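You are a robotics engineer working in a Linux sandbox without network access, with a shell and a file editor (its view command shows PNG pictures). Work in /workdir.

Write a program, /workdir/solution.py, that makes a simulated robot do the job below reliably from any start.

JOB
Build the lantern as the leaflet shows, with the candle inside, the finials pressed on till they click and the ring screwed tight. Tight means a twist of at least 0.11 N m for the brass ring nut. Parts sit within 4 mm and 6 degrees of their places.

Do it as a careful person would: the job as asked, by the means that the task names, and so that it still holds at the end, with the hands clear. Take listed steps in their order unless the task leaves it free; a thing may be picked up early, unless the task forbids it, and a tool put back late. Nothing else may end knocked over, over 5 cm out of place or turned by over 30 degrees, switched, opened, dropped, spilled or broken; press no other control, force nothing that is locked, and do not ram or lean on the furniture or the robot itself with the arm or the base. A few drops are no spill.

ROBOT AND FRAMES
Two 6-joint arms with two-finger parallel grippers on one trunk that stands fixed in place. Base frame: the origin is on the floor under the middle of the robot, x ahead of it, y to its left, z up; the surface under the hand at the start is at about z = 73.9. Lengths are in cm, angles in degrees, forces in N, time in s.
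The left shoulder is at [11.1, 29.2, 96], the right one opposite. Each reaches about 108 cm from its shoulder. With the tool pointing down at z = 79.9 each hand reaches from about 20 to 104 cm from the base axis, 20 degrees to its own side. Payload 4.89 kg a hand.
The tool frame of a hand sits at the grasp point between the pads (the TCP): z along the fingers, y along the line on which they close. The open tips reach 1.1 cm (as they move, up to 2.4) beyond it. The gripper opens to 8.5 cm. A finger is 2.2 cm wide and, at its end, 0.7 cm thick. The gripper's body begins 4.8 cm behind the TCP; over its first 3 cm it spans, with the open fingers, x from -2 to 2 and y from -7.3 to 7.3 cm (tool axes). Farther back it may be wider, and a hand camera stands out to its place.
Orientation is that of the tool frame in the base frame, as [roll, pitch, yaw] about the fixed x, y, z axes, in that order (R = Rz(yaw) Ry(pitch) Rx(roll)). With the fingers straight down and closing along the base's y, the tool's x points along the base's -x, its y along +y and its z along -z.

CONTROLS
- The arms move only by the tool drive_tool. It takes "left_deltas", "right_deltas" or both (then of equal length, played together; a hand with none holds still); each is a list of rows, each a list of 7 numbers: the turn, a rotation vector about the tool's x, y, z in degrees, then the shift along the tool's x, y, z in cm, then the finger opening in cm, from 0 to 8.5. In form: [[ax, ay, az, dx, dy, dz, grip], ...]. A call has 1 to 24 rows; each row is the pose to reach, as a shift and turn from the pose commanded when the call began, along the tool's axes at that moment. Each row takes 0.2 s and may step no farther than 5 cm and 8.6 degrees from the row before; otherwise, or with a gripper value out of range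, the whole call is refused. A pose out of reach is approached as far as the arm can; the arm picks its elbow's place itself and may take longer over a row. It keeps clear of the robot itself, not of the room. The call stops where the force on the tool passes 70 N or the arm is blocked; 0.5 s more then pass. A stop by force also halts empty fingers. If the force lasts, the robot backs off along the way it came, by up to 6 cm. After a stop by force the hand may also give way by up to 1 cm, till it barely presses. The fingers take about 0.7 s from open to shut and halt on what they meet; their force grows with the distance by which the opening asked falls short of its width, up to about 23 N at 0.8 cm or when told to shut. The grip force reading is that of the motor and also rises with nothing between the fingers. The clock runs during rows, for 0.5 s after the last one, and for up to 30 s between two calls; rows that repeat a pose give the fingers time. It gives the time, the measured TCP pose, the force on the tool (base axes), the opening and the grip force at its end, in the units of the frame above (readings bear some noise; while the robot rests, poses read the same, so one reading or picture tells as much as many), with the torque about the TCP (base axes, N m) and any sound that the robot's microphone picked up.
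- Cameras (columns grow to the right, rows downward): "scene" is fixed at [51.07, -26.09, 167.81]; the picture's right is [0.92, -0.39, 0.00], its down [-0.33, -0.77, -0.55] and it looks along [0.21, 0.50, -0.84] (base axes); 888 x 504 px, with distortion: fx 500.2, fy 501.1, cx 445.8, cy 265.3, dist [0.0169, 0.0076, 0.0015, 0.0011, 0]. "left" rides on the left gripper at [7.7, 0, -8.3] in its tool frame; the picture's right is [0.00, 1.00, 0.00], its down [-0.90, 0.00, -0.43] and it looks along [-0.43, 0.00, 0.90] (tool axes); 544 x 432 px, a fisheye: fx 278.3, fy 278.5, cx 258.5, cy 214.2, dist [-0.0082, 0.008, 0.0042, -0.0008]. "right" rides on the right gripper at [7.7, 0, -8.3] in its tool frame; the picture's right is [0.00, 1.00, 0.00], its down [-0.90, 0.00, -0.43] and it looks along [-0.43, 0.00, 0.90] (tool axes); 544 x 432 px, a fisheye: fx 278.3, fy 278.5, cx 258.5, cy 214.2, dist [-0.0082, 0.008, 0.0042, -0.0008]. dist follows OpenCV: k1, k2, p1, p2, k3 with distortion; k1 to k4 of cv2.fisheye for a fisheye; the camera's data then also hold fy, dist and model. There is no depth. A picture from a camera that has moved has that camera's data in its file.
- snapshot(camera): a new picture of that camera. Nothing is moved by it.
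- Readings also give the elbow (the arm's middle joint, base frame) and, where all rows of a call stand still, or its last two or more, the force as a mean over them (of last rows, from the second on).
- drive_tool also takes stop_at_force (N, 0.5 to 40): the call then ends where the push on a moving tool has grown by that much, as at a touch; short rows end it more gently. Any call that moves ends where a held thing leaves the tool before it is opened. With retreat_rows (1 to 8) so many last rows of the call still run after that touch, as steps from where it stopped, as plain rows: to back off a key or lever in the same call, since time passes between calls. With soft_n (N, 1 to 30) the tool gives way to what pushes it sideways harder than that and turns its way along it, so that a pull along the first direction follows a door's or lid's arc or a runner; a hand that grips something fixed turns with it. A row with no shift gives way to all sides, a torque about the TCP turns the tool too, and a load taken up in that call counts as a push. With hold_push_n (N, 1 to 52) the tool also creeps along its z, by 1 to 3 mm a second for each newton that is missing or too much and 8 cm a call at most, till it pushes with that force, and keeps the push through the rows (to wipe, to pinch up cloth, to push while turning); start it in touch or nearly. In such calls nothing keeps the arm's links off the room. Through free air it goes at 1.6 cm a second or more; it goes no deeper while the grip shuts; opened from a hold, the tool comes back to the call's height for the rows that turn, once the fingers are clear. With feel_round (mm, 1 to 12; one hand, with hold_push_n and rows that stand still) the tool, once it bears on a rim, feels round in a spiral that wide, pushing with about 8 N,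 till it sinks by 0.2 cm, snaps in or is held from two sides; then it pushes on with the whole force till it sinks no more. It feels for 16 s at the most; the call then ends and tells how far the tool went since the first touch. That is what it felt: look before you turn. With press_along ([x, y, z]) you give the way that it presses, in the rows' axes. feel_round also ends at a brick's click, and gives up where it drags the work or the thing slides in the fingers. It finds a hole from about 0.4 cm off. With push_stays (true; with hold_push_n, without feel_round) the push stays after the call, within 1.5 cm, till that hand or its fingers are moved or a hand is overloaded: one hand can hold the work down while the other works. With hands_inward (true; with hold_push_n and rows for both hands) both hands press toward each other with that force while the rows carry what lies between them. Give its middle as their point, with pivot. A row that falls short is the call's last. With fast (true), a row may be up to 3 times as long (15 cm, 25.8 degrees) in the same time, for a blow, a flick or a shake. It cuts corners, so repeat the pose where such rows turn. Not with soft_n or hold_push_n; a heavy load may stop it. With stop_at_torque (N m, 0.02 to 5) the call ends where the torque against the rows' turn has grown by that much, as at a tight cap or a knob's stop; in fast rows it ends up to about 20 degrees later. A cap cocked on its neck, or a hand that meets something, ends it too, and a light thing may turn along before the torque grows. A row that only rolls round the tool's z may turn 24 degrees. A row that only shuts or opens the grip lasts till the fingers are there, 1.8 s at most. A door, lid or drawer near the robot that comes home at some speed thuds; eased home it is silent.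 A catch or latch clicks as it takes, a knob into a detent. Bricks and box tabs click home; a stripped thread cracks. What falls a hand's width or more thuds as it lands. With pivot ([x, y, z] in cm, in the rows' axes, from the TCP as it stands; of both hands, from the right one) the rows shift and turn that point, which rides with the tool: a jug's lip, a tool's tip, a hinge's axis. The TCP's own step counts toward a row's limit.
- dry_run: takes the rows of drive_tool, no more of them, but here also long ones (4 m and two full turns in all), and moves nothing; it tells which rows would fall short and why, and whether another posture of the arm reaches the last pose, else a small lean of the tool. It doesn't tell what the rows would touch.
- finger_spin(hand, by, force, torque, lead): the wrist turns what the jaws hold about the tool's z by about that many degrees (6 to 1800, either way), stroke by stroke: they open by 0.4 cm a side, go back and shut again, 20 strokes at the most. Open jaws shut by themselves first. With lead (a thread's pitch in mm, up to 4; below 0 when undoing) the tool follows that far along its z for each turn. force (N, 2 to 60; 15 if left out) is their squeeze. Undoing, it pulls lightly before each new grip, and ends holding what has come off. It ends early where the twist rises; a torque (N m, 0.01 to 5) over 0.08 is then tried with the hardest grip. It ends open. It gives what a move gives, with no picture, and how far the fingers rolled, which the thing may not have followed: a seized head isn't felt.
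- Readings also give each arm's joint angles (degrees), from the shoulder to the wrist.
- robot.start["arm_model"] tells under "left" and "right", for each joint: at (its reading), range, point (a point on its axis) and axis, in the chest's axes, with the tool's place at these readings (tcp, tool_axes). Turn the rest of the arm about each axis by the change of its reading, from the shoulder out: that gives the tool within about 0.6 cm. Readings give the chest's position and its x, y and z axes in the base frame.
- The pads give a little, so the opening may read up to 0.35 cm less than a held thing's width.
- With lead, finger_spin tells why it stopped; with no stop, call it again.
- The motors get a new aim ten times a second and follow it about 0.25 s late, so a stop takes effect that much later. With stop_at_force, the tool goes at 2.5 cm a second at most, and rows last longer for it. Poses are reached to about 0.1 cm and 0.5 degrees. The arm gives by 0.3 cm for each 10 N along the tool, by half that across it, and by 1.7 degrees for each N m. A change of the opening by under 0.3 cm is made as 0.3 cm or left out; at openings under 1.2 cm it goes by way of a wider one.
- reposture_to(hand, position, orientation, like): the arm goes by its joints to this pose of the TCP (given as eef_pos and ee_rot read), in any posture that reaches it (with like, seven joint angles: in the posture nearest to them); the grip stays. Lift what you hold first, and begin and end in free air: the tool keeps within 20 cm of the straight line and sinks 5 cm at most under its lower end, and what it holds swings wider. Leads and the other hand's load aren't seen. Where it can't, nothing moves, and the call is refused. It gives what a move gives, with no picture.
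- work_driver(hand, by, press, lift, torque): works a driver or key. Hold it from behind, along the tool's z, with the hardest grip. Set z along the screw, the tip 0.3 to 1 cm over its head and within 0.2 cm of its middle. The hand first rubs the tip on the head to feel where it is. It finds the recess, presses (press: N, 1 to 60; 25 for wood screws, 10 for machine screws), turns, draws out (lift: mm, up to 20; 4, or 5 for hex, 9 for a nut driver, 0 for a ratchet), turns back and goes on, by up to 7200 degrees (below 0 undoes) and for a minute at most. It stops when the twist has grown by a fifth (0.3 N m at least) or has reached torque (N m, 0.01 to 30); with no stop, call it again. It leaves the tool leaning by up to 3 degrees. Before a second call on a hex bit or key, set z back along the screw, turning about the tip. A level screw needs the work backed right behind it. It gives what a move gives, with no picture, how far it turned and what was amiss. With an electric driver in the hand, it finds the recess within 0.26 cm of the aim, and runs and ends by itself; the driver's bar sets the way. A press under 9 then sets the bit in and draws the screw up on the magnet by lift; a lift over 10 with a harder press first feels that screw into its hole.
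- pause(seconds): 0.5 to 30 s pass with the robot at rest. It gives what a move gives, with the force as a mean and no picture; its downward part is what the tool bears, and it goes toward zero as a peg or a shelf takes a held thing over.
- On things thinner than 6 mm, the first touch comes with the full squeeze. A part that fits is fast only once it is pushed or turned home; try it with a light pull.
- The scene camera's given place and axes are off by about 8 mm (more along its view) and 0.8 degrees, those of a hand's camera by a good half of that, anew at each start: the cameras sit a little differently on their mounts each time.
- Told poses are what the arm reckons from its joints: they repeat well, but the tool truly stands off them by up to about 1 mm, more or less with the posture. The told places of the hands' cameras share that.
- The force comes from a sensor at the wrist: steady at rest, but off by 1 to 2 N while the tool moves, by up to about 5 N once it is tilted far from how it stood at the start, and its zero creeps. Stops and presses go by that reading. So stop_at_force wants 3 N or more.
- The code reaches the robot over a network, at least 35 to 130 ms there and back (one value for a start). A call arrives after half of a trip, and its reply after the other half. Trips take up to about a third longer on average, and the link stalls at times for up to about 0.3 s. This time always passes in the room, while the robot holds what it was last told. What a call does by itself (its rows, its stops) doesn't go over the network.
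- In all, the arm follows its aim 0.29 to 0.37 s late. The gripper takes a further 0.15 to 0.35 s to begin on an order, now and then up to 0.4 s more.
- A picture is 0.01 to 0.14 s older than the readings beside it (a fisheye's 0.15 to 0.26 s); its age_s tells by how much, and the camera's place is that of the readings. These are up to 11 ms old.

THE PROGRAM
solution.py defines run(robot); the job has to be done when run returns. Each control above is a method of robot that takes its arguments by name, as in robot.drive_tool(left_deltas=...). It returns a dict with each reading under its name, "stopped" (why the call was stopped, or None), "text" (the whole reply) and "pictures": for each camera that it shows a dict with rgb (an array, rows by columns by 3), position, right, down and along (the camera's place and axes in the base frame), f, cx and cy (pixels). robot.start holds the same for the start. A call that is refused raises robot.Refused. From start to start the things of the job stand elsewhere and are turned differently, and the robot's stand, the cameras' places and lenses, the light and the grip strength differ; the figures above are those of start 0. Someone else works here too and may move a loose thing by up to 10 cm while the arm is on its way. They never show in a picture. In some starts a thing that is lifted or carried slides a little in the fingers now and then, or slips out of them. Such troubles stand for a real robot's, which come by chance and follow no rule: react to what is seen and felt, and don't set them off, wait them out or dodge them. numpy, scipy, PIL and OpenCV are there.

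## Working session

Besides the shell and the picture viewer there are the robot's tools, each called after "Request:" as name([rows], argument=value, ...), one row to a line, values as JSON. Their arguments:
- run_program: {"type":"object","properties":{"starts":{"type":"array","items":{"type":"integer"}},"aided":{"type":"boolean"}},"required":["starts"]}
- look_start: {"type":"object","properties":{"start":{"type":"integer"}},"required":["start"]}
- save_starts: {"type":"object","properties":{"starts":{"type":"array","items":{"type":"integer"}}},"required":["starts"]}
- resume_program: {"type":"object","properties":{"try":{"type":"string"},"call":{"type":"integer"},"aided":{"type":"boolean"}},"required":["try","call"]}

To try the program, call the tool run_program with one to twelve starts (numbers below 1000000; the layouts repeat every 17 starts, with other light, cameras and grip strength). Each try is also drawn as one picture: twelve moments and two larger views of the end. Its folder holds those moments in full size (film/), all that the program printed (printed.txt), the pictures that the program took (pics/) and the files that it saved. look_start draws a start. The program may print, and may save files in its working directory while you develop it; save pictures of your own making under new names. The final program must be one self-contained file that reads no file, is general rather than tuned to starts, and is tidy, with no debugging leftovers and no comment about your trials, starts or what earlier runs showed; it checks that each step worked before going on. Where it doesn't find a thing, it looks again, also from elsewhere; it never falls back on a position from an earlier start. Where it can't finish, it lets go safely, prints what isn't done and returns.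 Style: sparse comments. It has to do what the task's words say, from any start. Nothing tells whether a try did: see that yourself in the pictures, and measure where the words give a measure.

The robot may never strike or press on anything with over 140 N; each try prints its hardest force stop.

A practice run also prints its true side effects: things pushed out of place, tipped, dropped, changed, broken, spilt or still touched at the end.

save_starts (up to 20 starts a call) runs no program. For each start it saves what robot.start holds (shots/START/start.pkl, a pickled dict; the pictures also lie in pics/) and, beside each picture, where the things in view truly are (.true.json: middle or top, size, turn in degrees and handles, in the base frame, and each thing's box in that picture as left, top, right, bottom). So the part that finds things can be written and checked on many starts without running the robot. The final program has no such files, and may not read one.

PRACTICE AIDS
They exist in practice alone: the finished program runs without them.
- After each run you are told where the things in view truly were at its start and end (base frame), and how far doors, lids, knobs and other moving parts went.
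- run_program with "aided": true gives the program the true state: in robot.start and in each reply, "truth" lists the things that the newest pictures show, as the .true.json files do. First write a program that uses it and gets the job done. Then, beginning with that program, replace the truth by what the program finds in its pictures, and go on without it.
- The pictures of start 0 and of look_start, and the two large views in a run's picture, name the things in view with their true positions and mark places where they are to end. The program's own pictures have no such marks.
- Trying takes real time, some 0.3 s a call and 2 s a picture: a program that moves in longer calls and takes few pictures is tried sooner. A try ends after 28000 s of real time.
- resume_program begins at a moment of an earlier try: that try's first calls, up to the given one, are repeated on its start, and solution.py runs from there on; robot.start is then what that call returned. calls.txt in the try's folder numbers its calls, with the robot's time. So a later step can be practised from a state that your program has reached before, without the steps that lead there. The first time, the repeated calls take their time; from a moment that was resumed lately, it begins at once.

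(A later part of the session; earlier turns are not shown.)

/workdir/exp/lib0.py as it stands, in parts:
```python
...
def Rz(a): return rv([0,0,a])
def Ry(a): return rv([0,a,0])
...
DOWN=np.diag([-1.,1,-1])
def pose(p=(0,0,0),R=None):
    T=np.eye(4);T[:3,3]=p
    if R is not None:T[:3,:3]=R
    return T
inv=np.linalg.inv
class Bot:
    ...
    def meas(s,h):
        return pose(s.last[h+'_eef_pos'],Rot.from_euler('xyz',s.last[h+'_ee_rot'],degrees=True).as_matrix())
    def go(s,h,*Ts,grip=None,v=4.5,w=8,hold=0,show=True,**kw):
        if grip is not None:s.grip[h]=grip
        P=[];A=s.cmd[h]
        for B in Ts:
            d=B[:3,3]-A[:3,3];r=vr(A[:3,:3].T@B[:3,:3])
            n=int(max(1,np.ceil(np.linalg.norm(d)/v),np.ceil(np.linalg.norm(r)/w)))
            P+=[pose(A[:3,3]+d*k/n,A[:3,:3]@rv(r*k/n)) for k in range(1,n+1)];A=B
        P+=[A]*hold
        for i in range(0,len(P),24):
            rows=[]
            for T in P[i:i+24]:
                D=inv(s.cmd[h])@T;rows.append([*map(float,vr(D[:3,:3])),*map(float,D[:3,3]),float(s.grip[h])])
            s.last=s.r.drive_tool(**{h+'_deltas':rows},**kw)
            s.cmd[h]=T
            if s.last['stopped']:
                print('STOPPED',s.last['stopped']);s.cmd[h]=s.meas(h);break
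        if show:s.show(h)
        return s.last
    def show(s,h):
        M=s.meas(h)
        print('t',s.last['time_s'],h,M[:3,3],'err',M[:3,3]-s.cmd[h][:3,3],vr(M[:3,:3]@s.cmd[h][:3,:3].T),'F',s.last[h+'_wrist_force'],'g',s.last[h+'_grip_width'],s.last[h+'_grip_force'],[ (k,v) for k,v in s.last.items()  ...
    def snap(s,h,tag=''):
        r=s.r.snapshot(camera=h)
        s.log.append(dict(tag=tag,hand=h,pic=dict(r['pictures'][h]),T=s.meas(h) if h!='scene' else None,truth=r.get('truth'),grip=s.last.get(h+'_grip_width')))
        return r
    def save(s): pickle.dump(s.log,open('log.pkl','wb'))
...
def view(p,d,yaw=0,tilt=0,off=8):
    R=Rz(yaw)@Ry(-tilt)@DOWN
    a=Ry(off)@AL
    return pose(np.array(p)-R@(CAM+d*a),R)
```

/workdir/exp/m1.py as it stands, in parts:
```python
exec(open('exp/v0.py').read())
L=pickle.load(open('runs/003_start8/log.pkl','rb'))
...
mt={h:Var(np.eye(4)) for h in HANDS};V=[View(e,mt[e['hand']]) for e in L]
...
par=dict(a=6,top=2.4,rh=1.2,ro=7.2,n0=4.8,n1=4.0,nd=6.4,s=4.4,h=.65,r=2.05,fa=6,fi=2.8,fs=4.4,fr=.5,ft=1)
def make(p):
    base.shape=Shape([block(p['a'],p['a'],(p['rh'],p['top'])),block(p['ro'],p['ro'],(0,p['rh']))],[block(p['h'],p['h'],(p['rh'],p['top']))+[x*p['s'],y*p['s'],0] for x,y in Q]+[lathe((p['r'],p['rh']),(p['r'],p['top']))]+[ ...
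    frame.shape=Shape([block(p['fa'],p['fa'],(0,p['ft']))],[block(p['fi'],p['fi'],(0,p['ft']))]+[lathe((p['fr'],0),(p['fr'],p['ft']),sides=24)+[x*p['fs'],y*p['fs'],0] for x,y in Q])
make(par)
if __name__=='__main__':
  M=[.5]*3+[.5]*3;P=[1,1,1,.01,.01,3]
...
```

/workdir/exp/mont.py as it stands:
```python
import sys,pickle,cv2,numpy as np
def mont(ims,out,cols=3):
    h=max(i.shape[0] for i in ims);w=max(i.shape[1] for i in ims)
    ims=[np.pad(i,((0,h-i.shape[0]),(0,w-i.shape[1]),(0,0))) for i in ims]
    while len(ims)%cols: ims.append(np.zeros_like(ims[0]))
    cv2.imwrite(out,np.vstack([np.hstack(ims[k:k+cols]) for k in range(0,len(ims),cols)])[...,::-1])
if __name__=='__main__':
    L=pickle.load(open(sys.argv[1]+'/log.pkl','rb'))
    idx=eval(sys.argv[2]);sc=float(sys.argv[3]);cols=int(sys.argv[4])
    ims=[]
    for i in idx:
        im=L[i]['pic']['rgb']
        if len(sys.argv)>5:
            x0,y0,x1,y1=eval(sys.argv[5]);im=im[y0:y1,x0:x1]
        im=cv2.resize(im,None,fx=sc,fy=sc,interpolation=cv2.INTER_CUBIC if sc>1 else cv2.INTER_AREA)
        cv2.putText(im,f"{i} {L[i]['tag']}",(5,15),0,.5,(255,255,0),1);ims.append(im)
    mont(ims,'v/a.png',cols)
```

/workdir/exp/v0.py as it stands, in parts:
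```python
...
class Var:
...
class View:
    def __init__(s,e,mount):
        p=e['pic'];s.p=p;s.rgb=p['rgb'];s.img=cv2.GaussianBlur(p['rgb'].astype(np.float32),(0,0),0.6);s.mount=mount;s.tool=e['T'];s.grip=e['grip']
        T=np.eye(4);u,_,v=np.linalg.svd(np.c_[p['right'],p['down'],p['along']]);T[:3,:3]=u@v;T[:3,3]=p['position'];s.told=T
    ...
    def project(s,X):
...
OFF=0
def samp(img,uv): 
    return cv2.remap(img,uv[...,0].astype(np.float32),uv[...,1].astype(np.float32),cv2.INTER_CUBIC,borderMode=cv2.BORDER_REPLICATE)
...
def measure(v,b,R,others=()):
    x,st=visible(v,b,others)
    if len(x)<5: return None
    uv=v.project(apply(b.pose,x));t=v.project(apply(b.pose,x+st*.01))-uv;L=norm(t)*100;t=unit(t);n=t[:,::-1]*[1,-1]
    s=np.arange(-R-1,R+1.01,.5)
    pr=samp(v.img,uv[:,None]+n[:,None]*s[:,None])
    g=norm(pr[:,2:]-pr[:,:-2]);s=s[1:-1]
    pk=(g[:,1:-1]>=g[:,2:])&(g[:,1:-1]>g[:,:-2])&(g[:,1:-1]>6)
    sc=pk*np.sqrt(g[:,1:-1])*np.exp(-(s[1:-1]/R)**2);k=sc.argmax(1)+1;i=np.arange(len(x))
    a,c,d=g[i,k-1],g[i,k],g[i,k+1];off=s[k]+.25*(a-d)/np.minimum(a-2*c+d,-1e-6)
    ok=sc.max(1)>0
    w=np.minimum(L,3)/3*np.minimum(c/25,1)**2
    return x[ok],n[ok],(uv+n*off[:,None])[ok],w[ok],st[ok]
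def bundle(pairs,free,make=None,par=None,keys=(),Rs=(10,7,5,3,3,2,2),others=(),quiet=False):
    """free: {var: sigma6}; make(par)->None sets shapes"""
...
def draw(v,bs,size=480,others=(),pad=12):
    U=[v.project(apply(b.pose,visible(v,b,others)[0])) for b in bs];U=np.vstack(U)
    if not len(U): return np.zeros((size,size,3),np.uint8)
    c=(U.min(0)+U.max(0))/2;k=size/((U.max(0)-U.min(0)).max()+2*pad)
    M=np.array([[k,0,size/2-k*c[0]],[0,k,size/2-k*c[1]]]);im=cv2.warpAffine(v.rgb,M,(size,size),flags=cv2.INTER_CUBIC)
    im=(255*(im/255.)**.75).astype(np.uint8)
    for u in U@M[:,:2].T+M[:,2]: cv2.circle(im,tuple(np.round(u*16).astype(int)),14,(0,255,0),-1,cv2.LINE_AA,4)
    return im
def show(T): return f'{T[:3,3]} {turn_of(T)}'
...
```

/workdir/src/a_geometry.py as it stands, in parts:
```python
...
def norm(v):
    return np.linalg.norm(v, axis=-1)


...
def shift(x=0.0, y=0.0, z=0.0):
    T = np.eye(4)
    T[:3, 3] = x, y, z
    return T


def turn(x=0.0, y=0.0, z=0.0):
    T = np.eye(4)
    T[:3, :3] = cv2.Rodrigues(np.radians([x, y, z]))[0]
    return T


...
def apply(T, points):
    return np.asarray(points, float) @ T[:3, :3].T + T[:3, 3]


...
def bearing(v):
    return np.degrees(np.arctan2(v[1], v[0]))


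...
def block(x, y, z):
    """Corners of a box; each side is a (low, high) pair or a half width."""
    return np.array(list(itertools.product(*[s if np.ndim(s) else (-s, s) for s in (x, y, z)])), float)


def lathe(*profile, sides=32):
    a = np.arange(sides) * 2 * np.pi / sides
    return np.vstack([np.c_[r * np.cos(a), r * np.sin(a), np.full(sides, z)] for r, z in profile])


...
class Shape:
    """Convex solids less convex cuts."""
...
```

View /workdir/v/a.png

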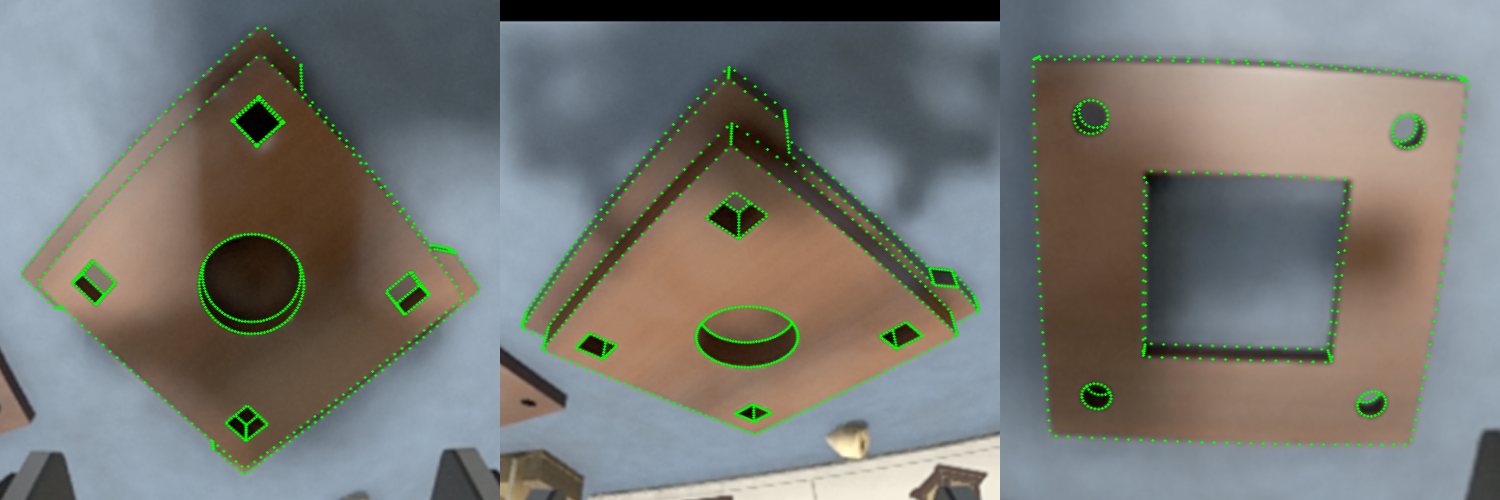

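```bash
cd /workdir; cat > exp/m2.py <<'EOF'
__name__='x'
exec(open('exp/m1.py').read())
par.update(a=6.2,rh=1,n0=5,n1=4.2,nd=6.5,h=.66,r=2.02,fi=2.9,fr=.48);p0=dict(par)
m8=pickle.load(open('exp/mt8.pkl','rb'))
for gam,OFF in((1,0),(1,-.5),(1.5,0),(2.2,0)):
  par.update(p0);make(par)
  for v,e in zip(V,L): v.mount=Var(m8[e['hand']]);v.img=cv2.GaussianBlur((128*(v.rgb/128.)**gam).astype(np.float32),(0,0),0.6)
  base.pose=shift(76.73,6.1,74.55)@turn(z=-67.5);frame.pose=shift(73.6,-12.79,74.55)@turn(z=88.3)
  pairs=[(V[i],base) for i in(0,1,2,3,4,9,14,15,16)]+[(V[i],frame) for i in(0,2,3,4,14,15,16,17,18)]
  free={v.mount:[.1]*3+[.1]*3 for v,b in pairs};free[frame]=[.1,.1,.001,.001,.001,1]
  bundle(pairs,free,make,par,['a','top','rh','ro','s','h','r','fa','fi','fr','ft'],Rs=(3,3,2,2,2))
  if gam==1 and OFF==0:
    for i in(0,1,2,3,4,16): print(i,show(inv(m8[L[i]['hand']])@V[i].mount.pose),show(inv(V[i].tool)@V[i].told))
EOF
python3 exp/m2.py | sed 's/~0\.[0-9]*//g'
```

```text
res [0.21 0.31 0.31 0.34 0.17 0.22 0.29 0.27 0.18 0.15 0.12 0.15 0.14 0.16] {'a': '6.195', 'top': '2.288', 'rh': '0.967', 'ro': '7.194', 's': '4.415', 'h': '0.650', 'r': '2.018', 'fa': '6.000', 'fi': '2.904', 'fr': '0.468', 'ft': '0.879'}
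0 [ 0.022 -0.029  0.031] [ 0.037  0.032 -0.134] [ 7.72 -0.09 -8.29] [-20.021 -19.984  88.409]
1 [-0.045 -0.175 -0.026] [-0.034  0.04  -0.145] [ 7.732 -0.081 -8.263] [-19.931 -19.962  88.418]
2 [ 0.025 -0.055  0.069] [-0.033 -0.019 -0.072] [ 7.711 -0.109 -8.277] [-19.973 -19.958  88.446]
3 [ 0.026 -0.029  0.112] [ 0.03  -0.115 -0.016] [ 7.701 -0.077 -8.277] [-20.011 -19.962  88.44 ]
4 [-0.033 -0.135  0.049] [-0.151  0.066  0.027] [ 7.727 -0.088 -8.268] [-19.948 -19.994  88.377]
16 [ 0.088 -0.001  0.06 ] [ 0.06  -0.214 -0.062] [ 7.714  0.036 -8.274] [-20.012 -19.87   88.465]
res [0.2  0.32 0.3  0.34 0.16 0.21 0.3  0.26 0.19 0.17 0.12 0.16 0.15 0.16] {'a': '6.196', 'top': '2.292', 'rh': '0.973', 'ro': '7.194', 's': '4.416', 'h': '0.650', 'r': '2.019', 'fa': '6.002', 'fi': '2.905', 'fr': '0.468', 'ft': '0.879'}
res [0.17 0.33 0.28 0.29 0.14 0.18 0.22 0.22 0.13 0.14 0.14 0.14 0.13 0.13] {'a': '6.191', 'top': '2.325', 'rh': '0.969', 'ro': '7.200', 's': '4.410', 'h': '0.665', 'r': '2.028', 'fa': '6.001', 'fi': '2.917', 'fr': '0.491', 'ft': '0.925'}
res [0.19 0.33 0.28 0.32 0.14 0.18 0.17 0.16 0.12 0.15 0.15 0.14 0.14 0.12] {'a': '6.193', 'top': '2.374', 'rh': '0.992', 'ro': '7.204', 's': '4.406', 'h': '0.680', 'r': '2.040', 'fa': '6.002', 'fi': '2.930', 'fr': '0.512', 'ft': '0.977'}
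```

```bash
cd /workdir; python3 - <<'EOF'
s=open('exp/v0.py').read()
s=s.replace("s.img=cv2.GaussianBlur(p['rgb'].astype(np.float32),(0,0),0.6)","s.img=cv2.GaussianBlur(((p['rgb']/255.)**2.2).astype(np.float32),(0,0),0.6)")
s=s.replace("g=norm(pr[:,2:]-pr[:,:-2]);s=s[1:-1]","g=norm(pr[:,2:]-pr[:,:-2])*116/(pr.max(2).mean(1)[:,None]+.003)**.545;s=s[1:-1]")
open('exp/v0.py','w').write(s)
s=open('exp/lib0.py').read()
s=s.replace("if s.last['stopped']:\n                print('STOPPED',s.last['stopped'])","if s.last['stopped'] or any('out of reach' in k for k in s.last):\n                print('STOPPED',s.last['stopped'])")
s=s.replace("k not in('truth',)]","k not in('truth',) and 'joints allow' not in k]").replace("hold=0","hold=2")
s=s.replace("        if show:s.show(h)","        if 'hold_push_n' in kw or 'soft_n' in kw: s.cmd[h]=s.meas(h)\n        if show:s.show(h)")
open('exp/lib0.py','w').write(s)
EOF
cat > exp/e2.py <<'EOF'
def D(p,yaw=0,tilt=0): return pose(p,Rz(yaw)@Ry(-tilt)@DOWN)
def back(T,d): return T@pose([0,0,-d])
def up(T,d): return pose([0,0,d])@T
def run(robot):
    b=Bot(robot);z=74.53;l,r='left','right'
    for h in (l,r):
        home=b.cmd[h]
        for y,t in ((-70,0),(0,0),(70,0),(0,35)):
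            b.go(h,view([77,6,z+2],22,y+(-20 if h==l else 30),t),show=0);b.snap(h,'base')
        b.go(h,home,show=0)
    # post 4 (89.2,22.1) yaw 174
    G=D([89.2,22.1,75+12.4],-6)
    b.go(l,up(G,8),G,grip=4);b.go(l,G,grip=0,hold=4);b.snap(l,'postheld');b.go(l,up(G,4),v=1)
    H=D([72,12,105],-40);b.go(l,up(G,16),H);b.snap(l,'postheld')
    b.go(r,view([72,12,98],22,50,65));b.snap(r,'post')
    b.go(r,view([72,12,93],16,70,75));b.snap(r,'post')
    b.go(r,view([72,12,110],27,50,72));b.snap(r,'grip')
    b.go(l,D([72,12,105],-130));b.snap(r,'grip')
    b.go(r,D([60,-22,104]))
    b.go(l,up(G,16),up(G,2));b.go(l,G,v=.5,stop_at_force=6);b.go(l,b.cmd[l],grip=4,hold=4);b.go(l,up(G,16),D([70,25,105]),grip=4)
    b.go(l,D([65,28,105]),grip=8.5)
    # panel (84.9,-30.8) yaw -11
    G=D([84.9,-30.8,75.1+10],-11)
    b.go(r,up(G,10),G,grip=2.5);b.go(r,G,grip=0,hold=4);b.snap(r,'panelheld');b.go(r,up(G,4),v=1)
    b.go(r,up(G,16),D([72,-5,105],30));b.snap(r,'panelheld')
    b.go(l,view([72,-5,100],22,-50,65));b.snap(l,'panel')
    b.go(r,D([72,-5,105],80));b.snap(l,'panel')
    b.go(r,up(G,16),up(G,3));b.go(r,G,v=.5,stop_at_force=6);b.go(r,b.cmd[r],grip=2.5,hold=4);b.go(r,up(G,14))
    # roof (72.6,-34.7) yaw 69
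    G=D([72.6,-34.7,z+3.7+2.4],-21)
    b.go(r,up(G,14),G,grip=4.5);b.go(r,G,grip=0,hold=4);b.snap(r,'roofheld');b.go(r,up(G,16),D([72,-5,105],40))
    b.go(l,view([72,-5,101],18,-50,72));b.snap(l,'roof')
    b.go(r,D([72,-5,107],70));b.snap(l,'roof')
    b.go(r,up(G,16),up(G,1));b.go(r,G,v=.5,stop_at_force=6);b.go(r,b.cmd[r],grip=8.5,hold=4);b.go(r,up(G,16),D([72,-5,105],-50))
    b.go(l,view([72,-5,110],27,-50,72));b.snap(l,'grip')
    b.save()
EOF
cat exp/lib0.py exp/e2.py > solution.py
```

```text
(no output)
```

Request:
run_program(starts=[8], aided=true)

```text
start 8: the program ran to its end; ended at 117 s after 66 calls; force stops 0; side effects: none; picture: runs/004_start8/film.png
truly, at the start (base frame, cm): lantern base middle [76.7, 6.0, 75.7], turned -67.0 degrees; grooved post middle [90.9, 38.8, 82.2], turned -96.0 degrees; lantern panel middle [87.5, -17.3, 80.6], turned -11.0 degrees; grooved post middle [90.3, 33.3, 82.2], turned 84.0 degrees; lantern panel middle [86.6, -21.8, 80.6], turned -11.0 degrees; grooved post middle [89.7, 27.7, 82.2], turned -6.0 degrees; lantern panel middle [85.7, -26.3, 80.6], turned -11.0 degrees; grooved post middle [89.2, 22.1, 82.2], turned 174.0 degrees; lantern panel middle [84.9, -30.8, 80.6], turned -11.0 degrees; battery candle middle [63.7, 21.6, 77.3], turned 60.0 degrees; top frame middle [73.6, -12.9, 75.0], turned 88.0 degrees; lantern roof middle [72.6, -34.7, 77.6], turned 69.0 degrees; pointed finial middle [64.1, 30.2, 75.4], turned 162.0 degrees; pointed finial middle [76.1, 29.3, 75.4], turned 16.0 degrees; pointed finial middle [76.7, 38.2, 75.4], turned 45.0 degrees; pointed finial middle [91.1, 6.2, 75.4], turned -62.0 degrees
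truly, at the end (base frame, cm): lantern base middle [76.7, 6.0, 75.7], turned -67.0 degrees; grooved post middle [90.9, 38.8, 82.2], turned -96.0 degrees; lantern panel middle [87.5, -17.3, 80.6], turned -11.0 degrees; grooved post middle [90.3, 33.3, 82.2], turned 84.0 degrees; lantern panel middle [86.6, -21.8, 80.6], turned -11.0 degrees; grooved post middle [89.7, 27.7, 82.2], turned -6.0 degrees; lantern panel middle [85.8, -26.3, 80.6], turned -11.0 degrees; grooved post middle [89.2, 22.1, 82.2], turned 174.0 degrees; lantern panel middle [84.9, -30.9, 80.6], turned -11.0 degrees; battery candle middle [63.7, 21.6, 77.3], turned 60.0 degrees; top frame middle [73.6, -12.9, 75.0], turned 88.0 degrees; lantern roof middle [72.6, -34.8, 77.6], turned 69.0 degrees; pointed finial middle [64.1, 30.2, 75.4], turned 162.0 degrees; pointed finial middle [76.1, 29.3, 75.4], turned 16.0 degrees; pointed finial middle [76.7, 38.2, 75.4], turned 45.0 degrees; pointed finial middle [91.1, 6.2, 75.4], turned -62.0 degrees
, 0.3] g 2.48 0.1 [('left_mean force', [-0.9, 1.54, -0.56]), ('right_mean force', [0.27, -0.3, 0.21])]
t 92.5 right [ 84.9  -30.78  99.13] err [0.   0.02 0.03] [-0.12 -0.08 -0.2 ] F [0.2, -0.6, 0.2] g 2.48 0.0 [('left_mean force', [-0.74, 1.35, -0.5]), ('right_mean force', [-0.46, -0.29, 0.62])]
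t 95.1 right [ 72.59 -34.7   80.59] err [-0.01  0.   -0.04] [-0.34  0.24 -0.2 ] F [0.4, -0.4, 0.2] g 4.49 0.0 [('left_mean force', [0.02, 1.35, -0.69]), ('right_mean force', [0.46, -0.38, -0.2])]
t 97.2 right [ 72.59 -34.7   80.6 ] err [-0.01  0.   -0.03] [-0.34  0.24 -0.2 ] F [0.2, -0.1, 0.2] g 2.4 39.1 [('left_mean force', [0.1, 1.33, -0.6]), ('right_mean force', [0.21, -0.31, 0.26])]
t 100.8 right [ 72.07  -4.86 104.87] err [ 0.07  0.14 -0.13] [-0.29 -0.12 -0.1 ] F [0.4, -0.6, -0.4] g 2.4 38.8 [('left_mean force', [-0.32, 1.16, -0.52]), ('right_mean force', [0.23, 0.19, -0.55])]
t 102.1 left [ 67.     0.94 105.96] err [-0.03  0.02  0.03] [-0.1   0.12 -0.08] F [-0.3, 1.5, -1.0] g 8.52 0.0 [('left_mean force', [-0.21, 0.85, -0.12]), ('right_mean force', [0.14, -0.24, -0.63])]
t 104.0 right [ 72.08  -4.89 106.9 ] err [ 0.08  0.11 -0.1 ] [-0.19  0.07 -0.3 ] F [0.5, -0.1, -1.4] g 2.4 38.4 [('left_mean force', [-0.26, 1.3, -1.04]), ('right_mean force', [0.18, -0.44, -0.78])]
t 108.4 right [ 72.55 -34.74  81.61] err [-0.05 -0.04 -0.02] [-0.41  0.05 -0.  ] F [-0.1, -0.2, -0.4] g 2.4 38.6 [('left_mean force', [-0.29, 1.19, -0.36]), ('right_mean force', [0.46, 0.07, -0.9])]
STOPPED stopped in row 3 (right hand): the force on the tool changed by as much as was asked; the commanded pose now lies on the row's line, as far along as the tool got
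t 109.5 right [ 72.57 -34.7   81.36] err [0. 0. 0.] [0. 0. 0.] F [0.8, -0.5, 0.5] g 2.4 38.6 [('stopped in row 3 (right hand)', "the force on the tool changed by as much as was asked; the commanded pose now lies on the row's line, as far along as the tool got")]
t 112.0 right [ 72.56 -34.7   81.35] err [-0.01  0.   -0.01] [0. 0. 0.] F [0.6, -0.4, 0.3] g 8.52 0.1 [('left_mean force', [-0.22, 1.14, -0.12]), ('right_mean force', [0.55, -0.45, 0.19])]
t 115.3 right [ 72.    -5.03 105.  ] err [ 0.   -0.03  0.  ] [-0.21  0.09 -0.1 ] F [0.7, -0.2, 0.0] g 8.52 0.1 [('left_mean force', [-0.49, 1.28, -0.97]), ('right_mean force', [0.17, 0.21, 0.22])]
t 117.0 left [ 61.21   7.87 115.  ] err [-0.04  0.05 -0.01] [-0.1   0.12 -0.08] F [0.2, 1.0, -0.5] g 8.52 0.1 [('left_mean force', [-0.04, 1.25, -0.68]), ('right_mean force', [0.05, -0.25, -0.08])]
```

```bash
cd /workdir; sed "s/\[(.*//" runs/004_start8/printed.txt | cut -c1-130 | sed -n '1,5p;10,14p;16,25p'; python3 exp/mont.py runs/004_start8 "range(9,22)" 0.72 5
```

```text
t 32.3 left [89.13 22.04 87.34] err [-0.07 -0.06 -0.06] [ 0.1  -0.01 -0.2 ] F [-0.3, 0.4, -0.8] g 4.0 0.0 
t 34.4 left [89.13 22.05 87.35] err [-0.07 -0.05 -0.05] [ 0.1  -0.01 -0.2 ] F [-0.3, 0.7, -0.7] g 2.19 38.7 
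t 36.4 left [89.14 22.05 91.41] err [-0.06 -0.05  0.01] [ 0.1  -0.01 -0.2 ] F [0.1, -0.2, -1.3] g 2.19 39.1 
t 39.1 left [ 71.95  12.03 105.03] err [-0.05  0.03  0.03] [0.13 0.15 0.1 ] F [0.1, 0.3, -1.1] g 2.19 39.3 
t 42.4 right [ 64.9    3.56 104.38] err [-0.01  0.01  0.02] [ 0.05 -0.1  -0.19] F [1.9, 0.5, -1.2] g 8.52 0.1 
t 58.3 left [89.19 22.09 89.42] err [-0.01 -0.01  0.02] [-0.01 -0.1  -0.1 ] F [-0.3, -0.4, -0.6] g 2.19 38.5 
t 60.2 left [89.18 22.09 87.39] err [-0.02 -0.01 -0.01] [-0.01 -0.1  -0.1 ] F [-0.4, 0.0, 0.0] g 2.19 39.0 
t 62.3 left [89.18 22.09 87.39] err [-0.02 -0.01 -0.01] [-0.01 -0.1  -0.1 ] F [-0.1, 0.1, 0.6] g 4.0 0.0 
t 65.2 left [ 69.99  25.01 105.05] err [-0.01  0.01  0.05] [ 0.   0.2 -0.1] F [-0.2, -0.5, -0.4] g 4.0 0.0 
t 66.7 left [ 65.01  27.99 104.97] err [ 0.01 -0.01 -0.03] [-0.1  0.  -0.1] F [-0.3, -0.2, 0.0] g 8.52 0.0 
t 72.1 right [ 84.92 -30.77  85.11] err [0.02 0.03 0.01] [-0.23 -0.16  0.1 ] F [-0.2, -0.2, 0.0] g 0.59 37.4 
t 74.0 right [ 84.95 -30.76  89.12] err [0.05 0.04 0.02] [-0.23 -0.16  0.1 ] F [0.3, -0.4, -0.6] g 0.59 37.1 
t 77.1 right [ 72.    -4.98 105.  ] err [0.   0.02 0.  ] [ 0.14 -0.04  0.  ] F [0.3, -0.3, -0.3] g 0.59 37.5 
t 80.5 left [ 64.88   3.44 106.4 ] err [-0.03 -0.01  0.04] [-0.03  0.19 -0.06] F [-0.6, 1.9, -0.3] g 8.52 0.0 
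t 83.0 right [ 72.    -5.01 104.97] err [ 0.   -0.01 -0.03] [ 0.12  0.08 -0.2 ] F [0.1, -0.3, -0.5] g 0.59 37.8 
t 87.2 right [ 84.92 -30.78  88.04] err [ 0.02  0.02 -0.06] [ 0.2  -0.04  0.2 ] F [0.6, -0.5, 0.1] g 0.59 37.0 
STOPPED stopped in row 5 (right hand): the force on the tool changed by as much as was asked; the commanded pose now lies on the r
t 88.7 right [ 84.93 -30.76  87.14] err [0. 0. 0.] [0. 0. 0.] F [0.3, -0.3, 1.2] g 0.59 37.5 
t 90.8 right [ 84.93 -30.76  87.14] err [0. 0. 0.] [0. 0. 0.] F [0.4, -0.1, 0.3] g 2.48 0.1 
t 92.5 right [ 84.9  -30.78  99.13] err [0.   0.02 0.03] [-0.12 -0.08 -0.2 ] F [0.2, -0.6, 0.2] g 2.48 0.0 
```

View /workdir/v/a.png

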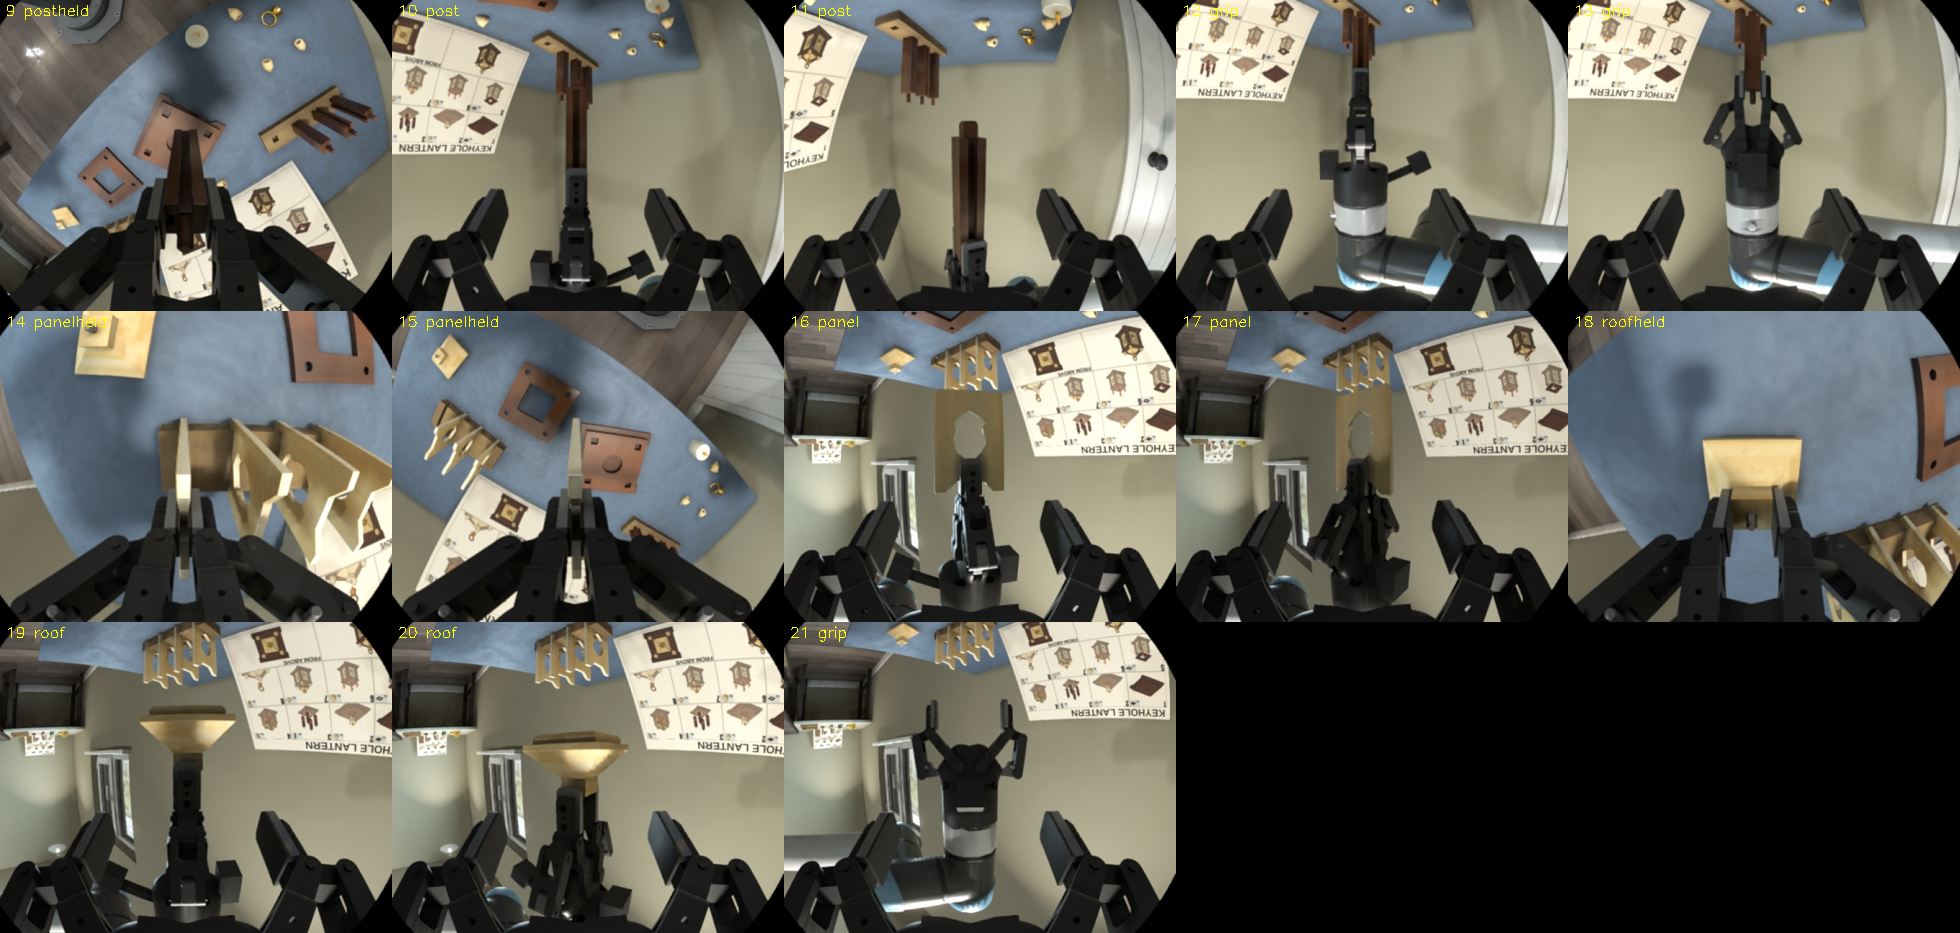

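```bash
cd /workdir; cat > exp/m3.py <<'EOF'
main=__name__;__name__='x'
exec(open('exp/m1.py').read())
par.update(a=6.2,rh=1,n0=5,n1=4.2,nd=6.5,h=.68,r=2.04,fi=2.93,fr=.51);make(par)
L2=pickle.load(open('runs/004_start8/log.pkl','rb'));W=[View(e,mt[e['hand']]) for e in L2]
m8=pickle.load(open('exp/mt8.pkl','rb'))
for h in mt: mt[h].pose=m8[h]
def rect(v,T,u,w,k,gam=.6):
    a,b=np.meshgrid(np.arange(*u,1/k),np.arange(*w,1/k))
    im=samp(v.rgb,v.project(apply(T,np.stack([a,0*a,b],-1))));im=(255*(im/255.)**gam).astype(np.uint8)
    for x in range(int(u[0])+1,int(u[1])):
        if k>40 or x%2==0: cv2.putText(im,str(x),(int((x-u[0])*k)-6,12),0,.4,(255,0,0))
        for y in range(int(w[0])+1,int(w[1])): cv2.circle(im,(int((x-u[0])*k),int((y-w[0])*k)),1+(x%5==0 and y%5==0),(0,255,0),-1)
    for y in range(int(w[0])+1,int(w[1])): cv2.putText(im,str(y),(0,int((y-w[0])*k)+4),0,.4,(255,0,0))
    return im
if main=='__main__':
  base.pose=shift(76.73,6.1,74.55)@turn(z=-67.5);frame.pose=shift(73.6,-12.79,74.55)@turn(z=88.3)
  M=[.5]*3+[.5]*3;P=[1,1,1,.01,.01,3]
  for h,vs in(('left',W[:4]),('right',W[4:8])):
    free={mt[h]:M,base:P,frame:P}
    bundle([(v,b) for b in(base,frame) for v in vs],free,Rs=(7,5,3,2,2))
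    for a in free: print(show(a.pose))
  pickle.dump({h:mt[h].pose for h in mt},open('exp/mt8.pkl','wb'))
  mont([rect(W[12],shift(72,12,105)@turn(z=-40)@DOWN,(-9,12),(-31,4),24,.45),rect(W[13],shift(72,12,105)@turn(z=-40)@DOWN,(-9,9),(-31,4),24,.45),rect(W[21],shift(72,-5,105)@turn(z=40)@DOWN,(-9,12),(-31,4),24,.45)],'v/a.png')
  mont([rect(W[11],shift(72,12,105)@turn(z=-40)@DOWN,(-3,3),(9,14),80),rect(W[19],shift(72.07,-4.86,104.87)@turn(z=40)@DOWN,(-4,4),(0,8),55),rect(W[16],shift(72,-5,105)@turn(z=30)@DOWN,(-5,5),(-2,11),36)],'v/b.png')
EOF
python3 exp/m3.py
```

```text
res [0.3  0.29 0.4  0.18 0.13 0.15 0.19 0.16] {}
[0.141 0.12  0.728] [-0.279  0.274  0.338]
[76.718  6.056 74.534] [  0.001   0.001 -67.48 ]
[ 73.573 -12.848  74.549] [ 0.005 -0.    88.322]
res [0.35 0.36 0.34 0.21 0.13 0.18 0.22 0.18] {}
[0.226 0.212 0.269] [ 0.165 -0.084  0.21 ]
[76.726  6.028 74.593] [  0.005   0.004 -67.742]
[ 73.507 -12.865  74.584] [ 0.005 -0.001 88.014]
```

View /workdir/v/a.png

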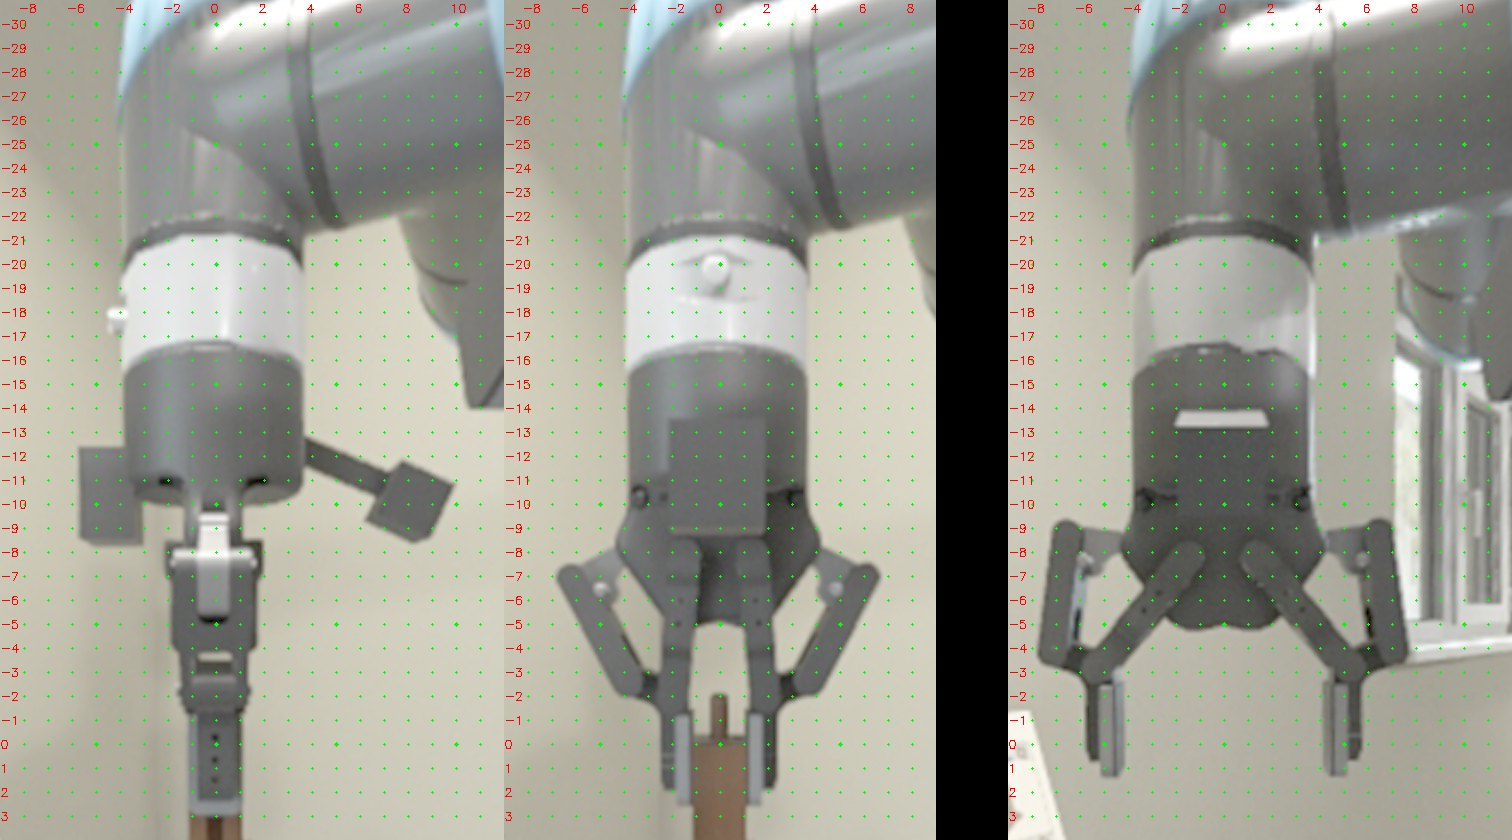

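View /workdir/v/b.png

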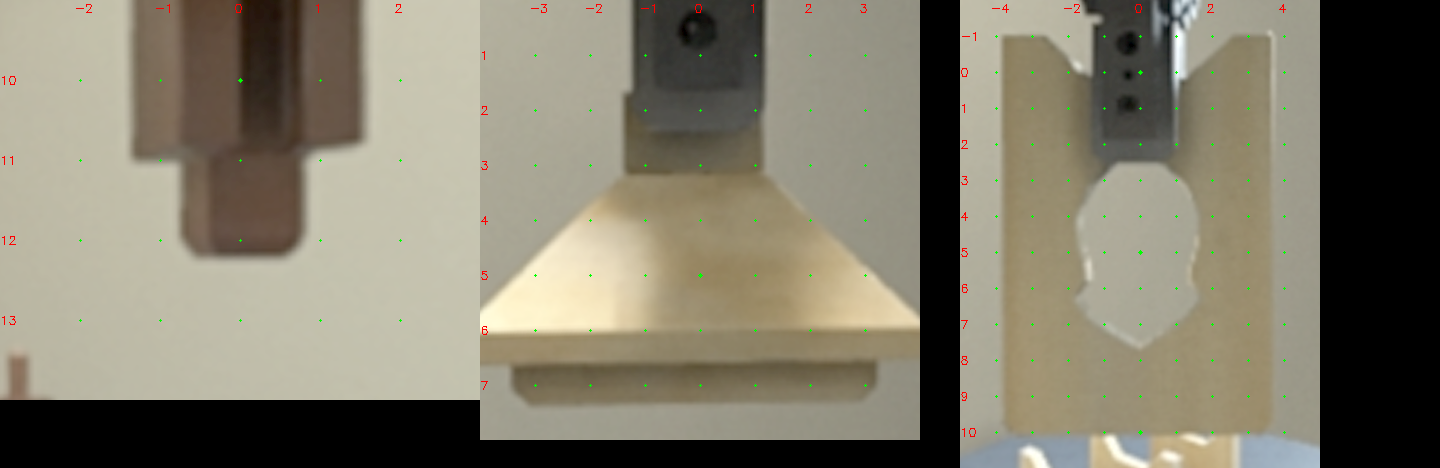

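```bash
cd /workdir; cat > exp/m4.py <<'EOF'
main2=__name__;__name__='y'
exec(open('exp/m3.py').read())
Z=74.54
fin=get('finial');cand,=get('candle');posts=get('post');pans=get('panel');roof,=get('roof')
def hit(v,uv,z):
    from scipy.optimize import least_squares
    c=v.cam;r=least_squares(lambda p:v.project(np.r_[p,z])-uv,c[:2,3]+c[:2,2]*15);return r.x
def torus(R,r,zc,n=20,m=12):
    a=np.arange(m)*2*np.pi/m
    def sec(k):
        t=2*np.pi*k/n;q=R+r*np.cos(a);return np.c_[q*np.cos(t),r*np.sin(a),zc+q*np.sin(t)]
    return [np.vstack([sec(k),sec(k+1)]) for k in range(n)]
if main2=='__main__':
  a=hit(V[6],[310,207],Z+1.2);c=hit(V[6],[260,187],Z+.6)
  ring=Var(shift(*a,Z+1.2)@turn(z=bearing(c-a))@turn(y=101)@turn(z=90))
  pr=dict(r0=1.2,r1=.6,h0=.2,h1=1.7,R=1.5,r=.25,zc=3.0)
  def mk(p): ring.shape=Shape([lathe((p['r0'],0),(p['r0'],p['h0']),(p['r1'],p['h1']))]+torus(p['R'],p['r'],p['zc']))
  bundle([(V[i],ring) for i in(0,5,6,7)],{ring:[1,1,1,5,5,5]},mk,pr,list(pr),Rs=(7,5,3,3,2,2));print(show(ring.pose),ring.pose[2,:3])
  pf=dict(r0=.8,r1=1.05,z1=.6,r2=1.0,z2=1.1,r3=.1,z3=2.7)
  def mk(p):
    s=Shape([lathe((p['r0'],0),(p['r1'],p['z1']),(p['r2'],p['z2']),(p['r3'],p['z3']))],[lathe((.42,0),(.42,1.2))])
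    for f in fin:f.shape=s
  fs=[f for f in fin if f.pose[1,3]>20]
  bundle([(V[i],f) for i in(0,5,6,7) for f in fs],{f:[1,1,1,5,5,.01] for f in fs},mk,pf,list(pf)[:-1],Rs=(7,5,3,3,2,2))
  for f in fs:print(f.pose[:3,3],f.pose[:3,2])
  pc=dict(r=1.9,h=4.0,fr=.4,fz=4.6)
  def mk(p): cand.shape=Shape([lathe((p['r'],0),(p['r'],p['h'])),lathe((.3,p['h']),(p['fr'],p['fz']),(.05,5.6),sides=16)])
  bundle([(V[i],cand) for i in(0,3,6,7)]+[(W[i],cand) for i in(2,4,5,6)],{cand:[1,1,.05,.01,.01,.01]},mk,pc,list(pc),Rs=(7,5,5,3,3,2,2));print(show(cand.pose))
  pp=dict(a=1.1,g=.38,d=.55,top=12.4,pr=.38)
  def mk(p):
    s=Shape([block(p['a'],p['a'],(1.2,p['top'])),lathe((p['pr'],p['top']),(p['pr'],14.25),(p['pr']-.12,14.4),sides=20)],[block((p['d'],p['a']),p['g'],(1.2,p['top'])),block(p['g'],(p['d'],p['a']),(1.2,p['top']))])
    for f in posts:f.shape=s
  mk(pp)
  mont([draw(V[6],[ring],380),draw(V[7],[ring],380),draw(V[6],[fs[0]],380,pad=5),draw(V[5],[fs[1]],380,pad=5),draw(V[3],[cand],380),draw(V[10],posts[2:],380),draw(V[7],[cand],380),draw(V[7],[fs[0]],380,pad=5)],'v/a.png',4)
EOF
python3 exp/m4.py
```

```text
res [0.27 0.34 0.41 0.47] {'r0': '1.114~0.034', 'r1': '0.573~0.048', 'h0': '0.442~0.091', 'h1': '1.664~0.032', 'R': '1.385~0.008', 'r': '0.118~0.006', 'zc': '2.921~0.020'}
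[68.22  38.408 75.731] [99.856  8.703  7.297] [ 0.     0.984 -0.176]
res [0.69 0.59 0.4  0.7  0.92 0.9  0.86 0.55 0.62 0.74 0.51 0.58] {'r0': '0.747~0.015', 'r1': '0.970~0.021', 'z1': '0.441~0.070', 'r2': '0.898~0.032', 'z2': '1.286~0.081', 'r3': '0.177~0.041'}
[65.355 30.15  75.892] [-0.942  0.042 -0.332]
[75.107 29.187 75.939] [ 0.925  0.124 -0.358]
[75.556 37.554 76.087] [ 0.667  0.632 -0.395]
res [0.69 0.39 0.35 0.45 0.44 0.43 0.22] {'r': '1.930~0.009', 'h': '4.100~0.029', 'fr': '0.425~0.039', 'fz': '4.893~0.072'}
[63.688 21.686 74.194] [ 0.002  0.    60.   ]
```

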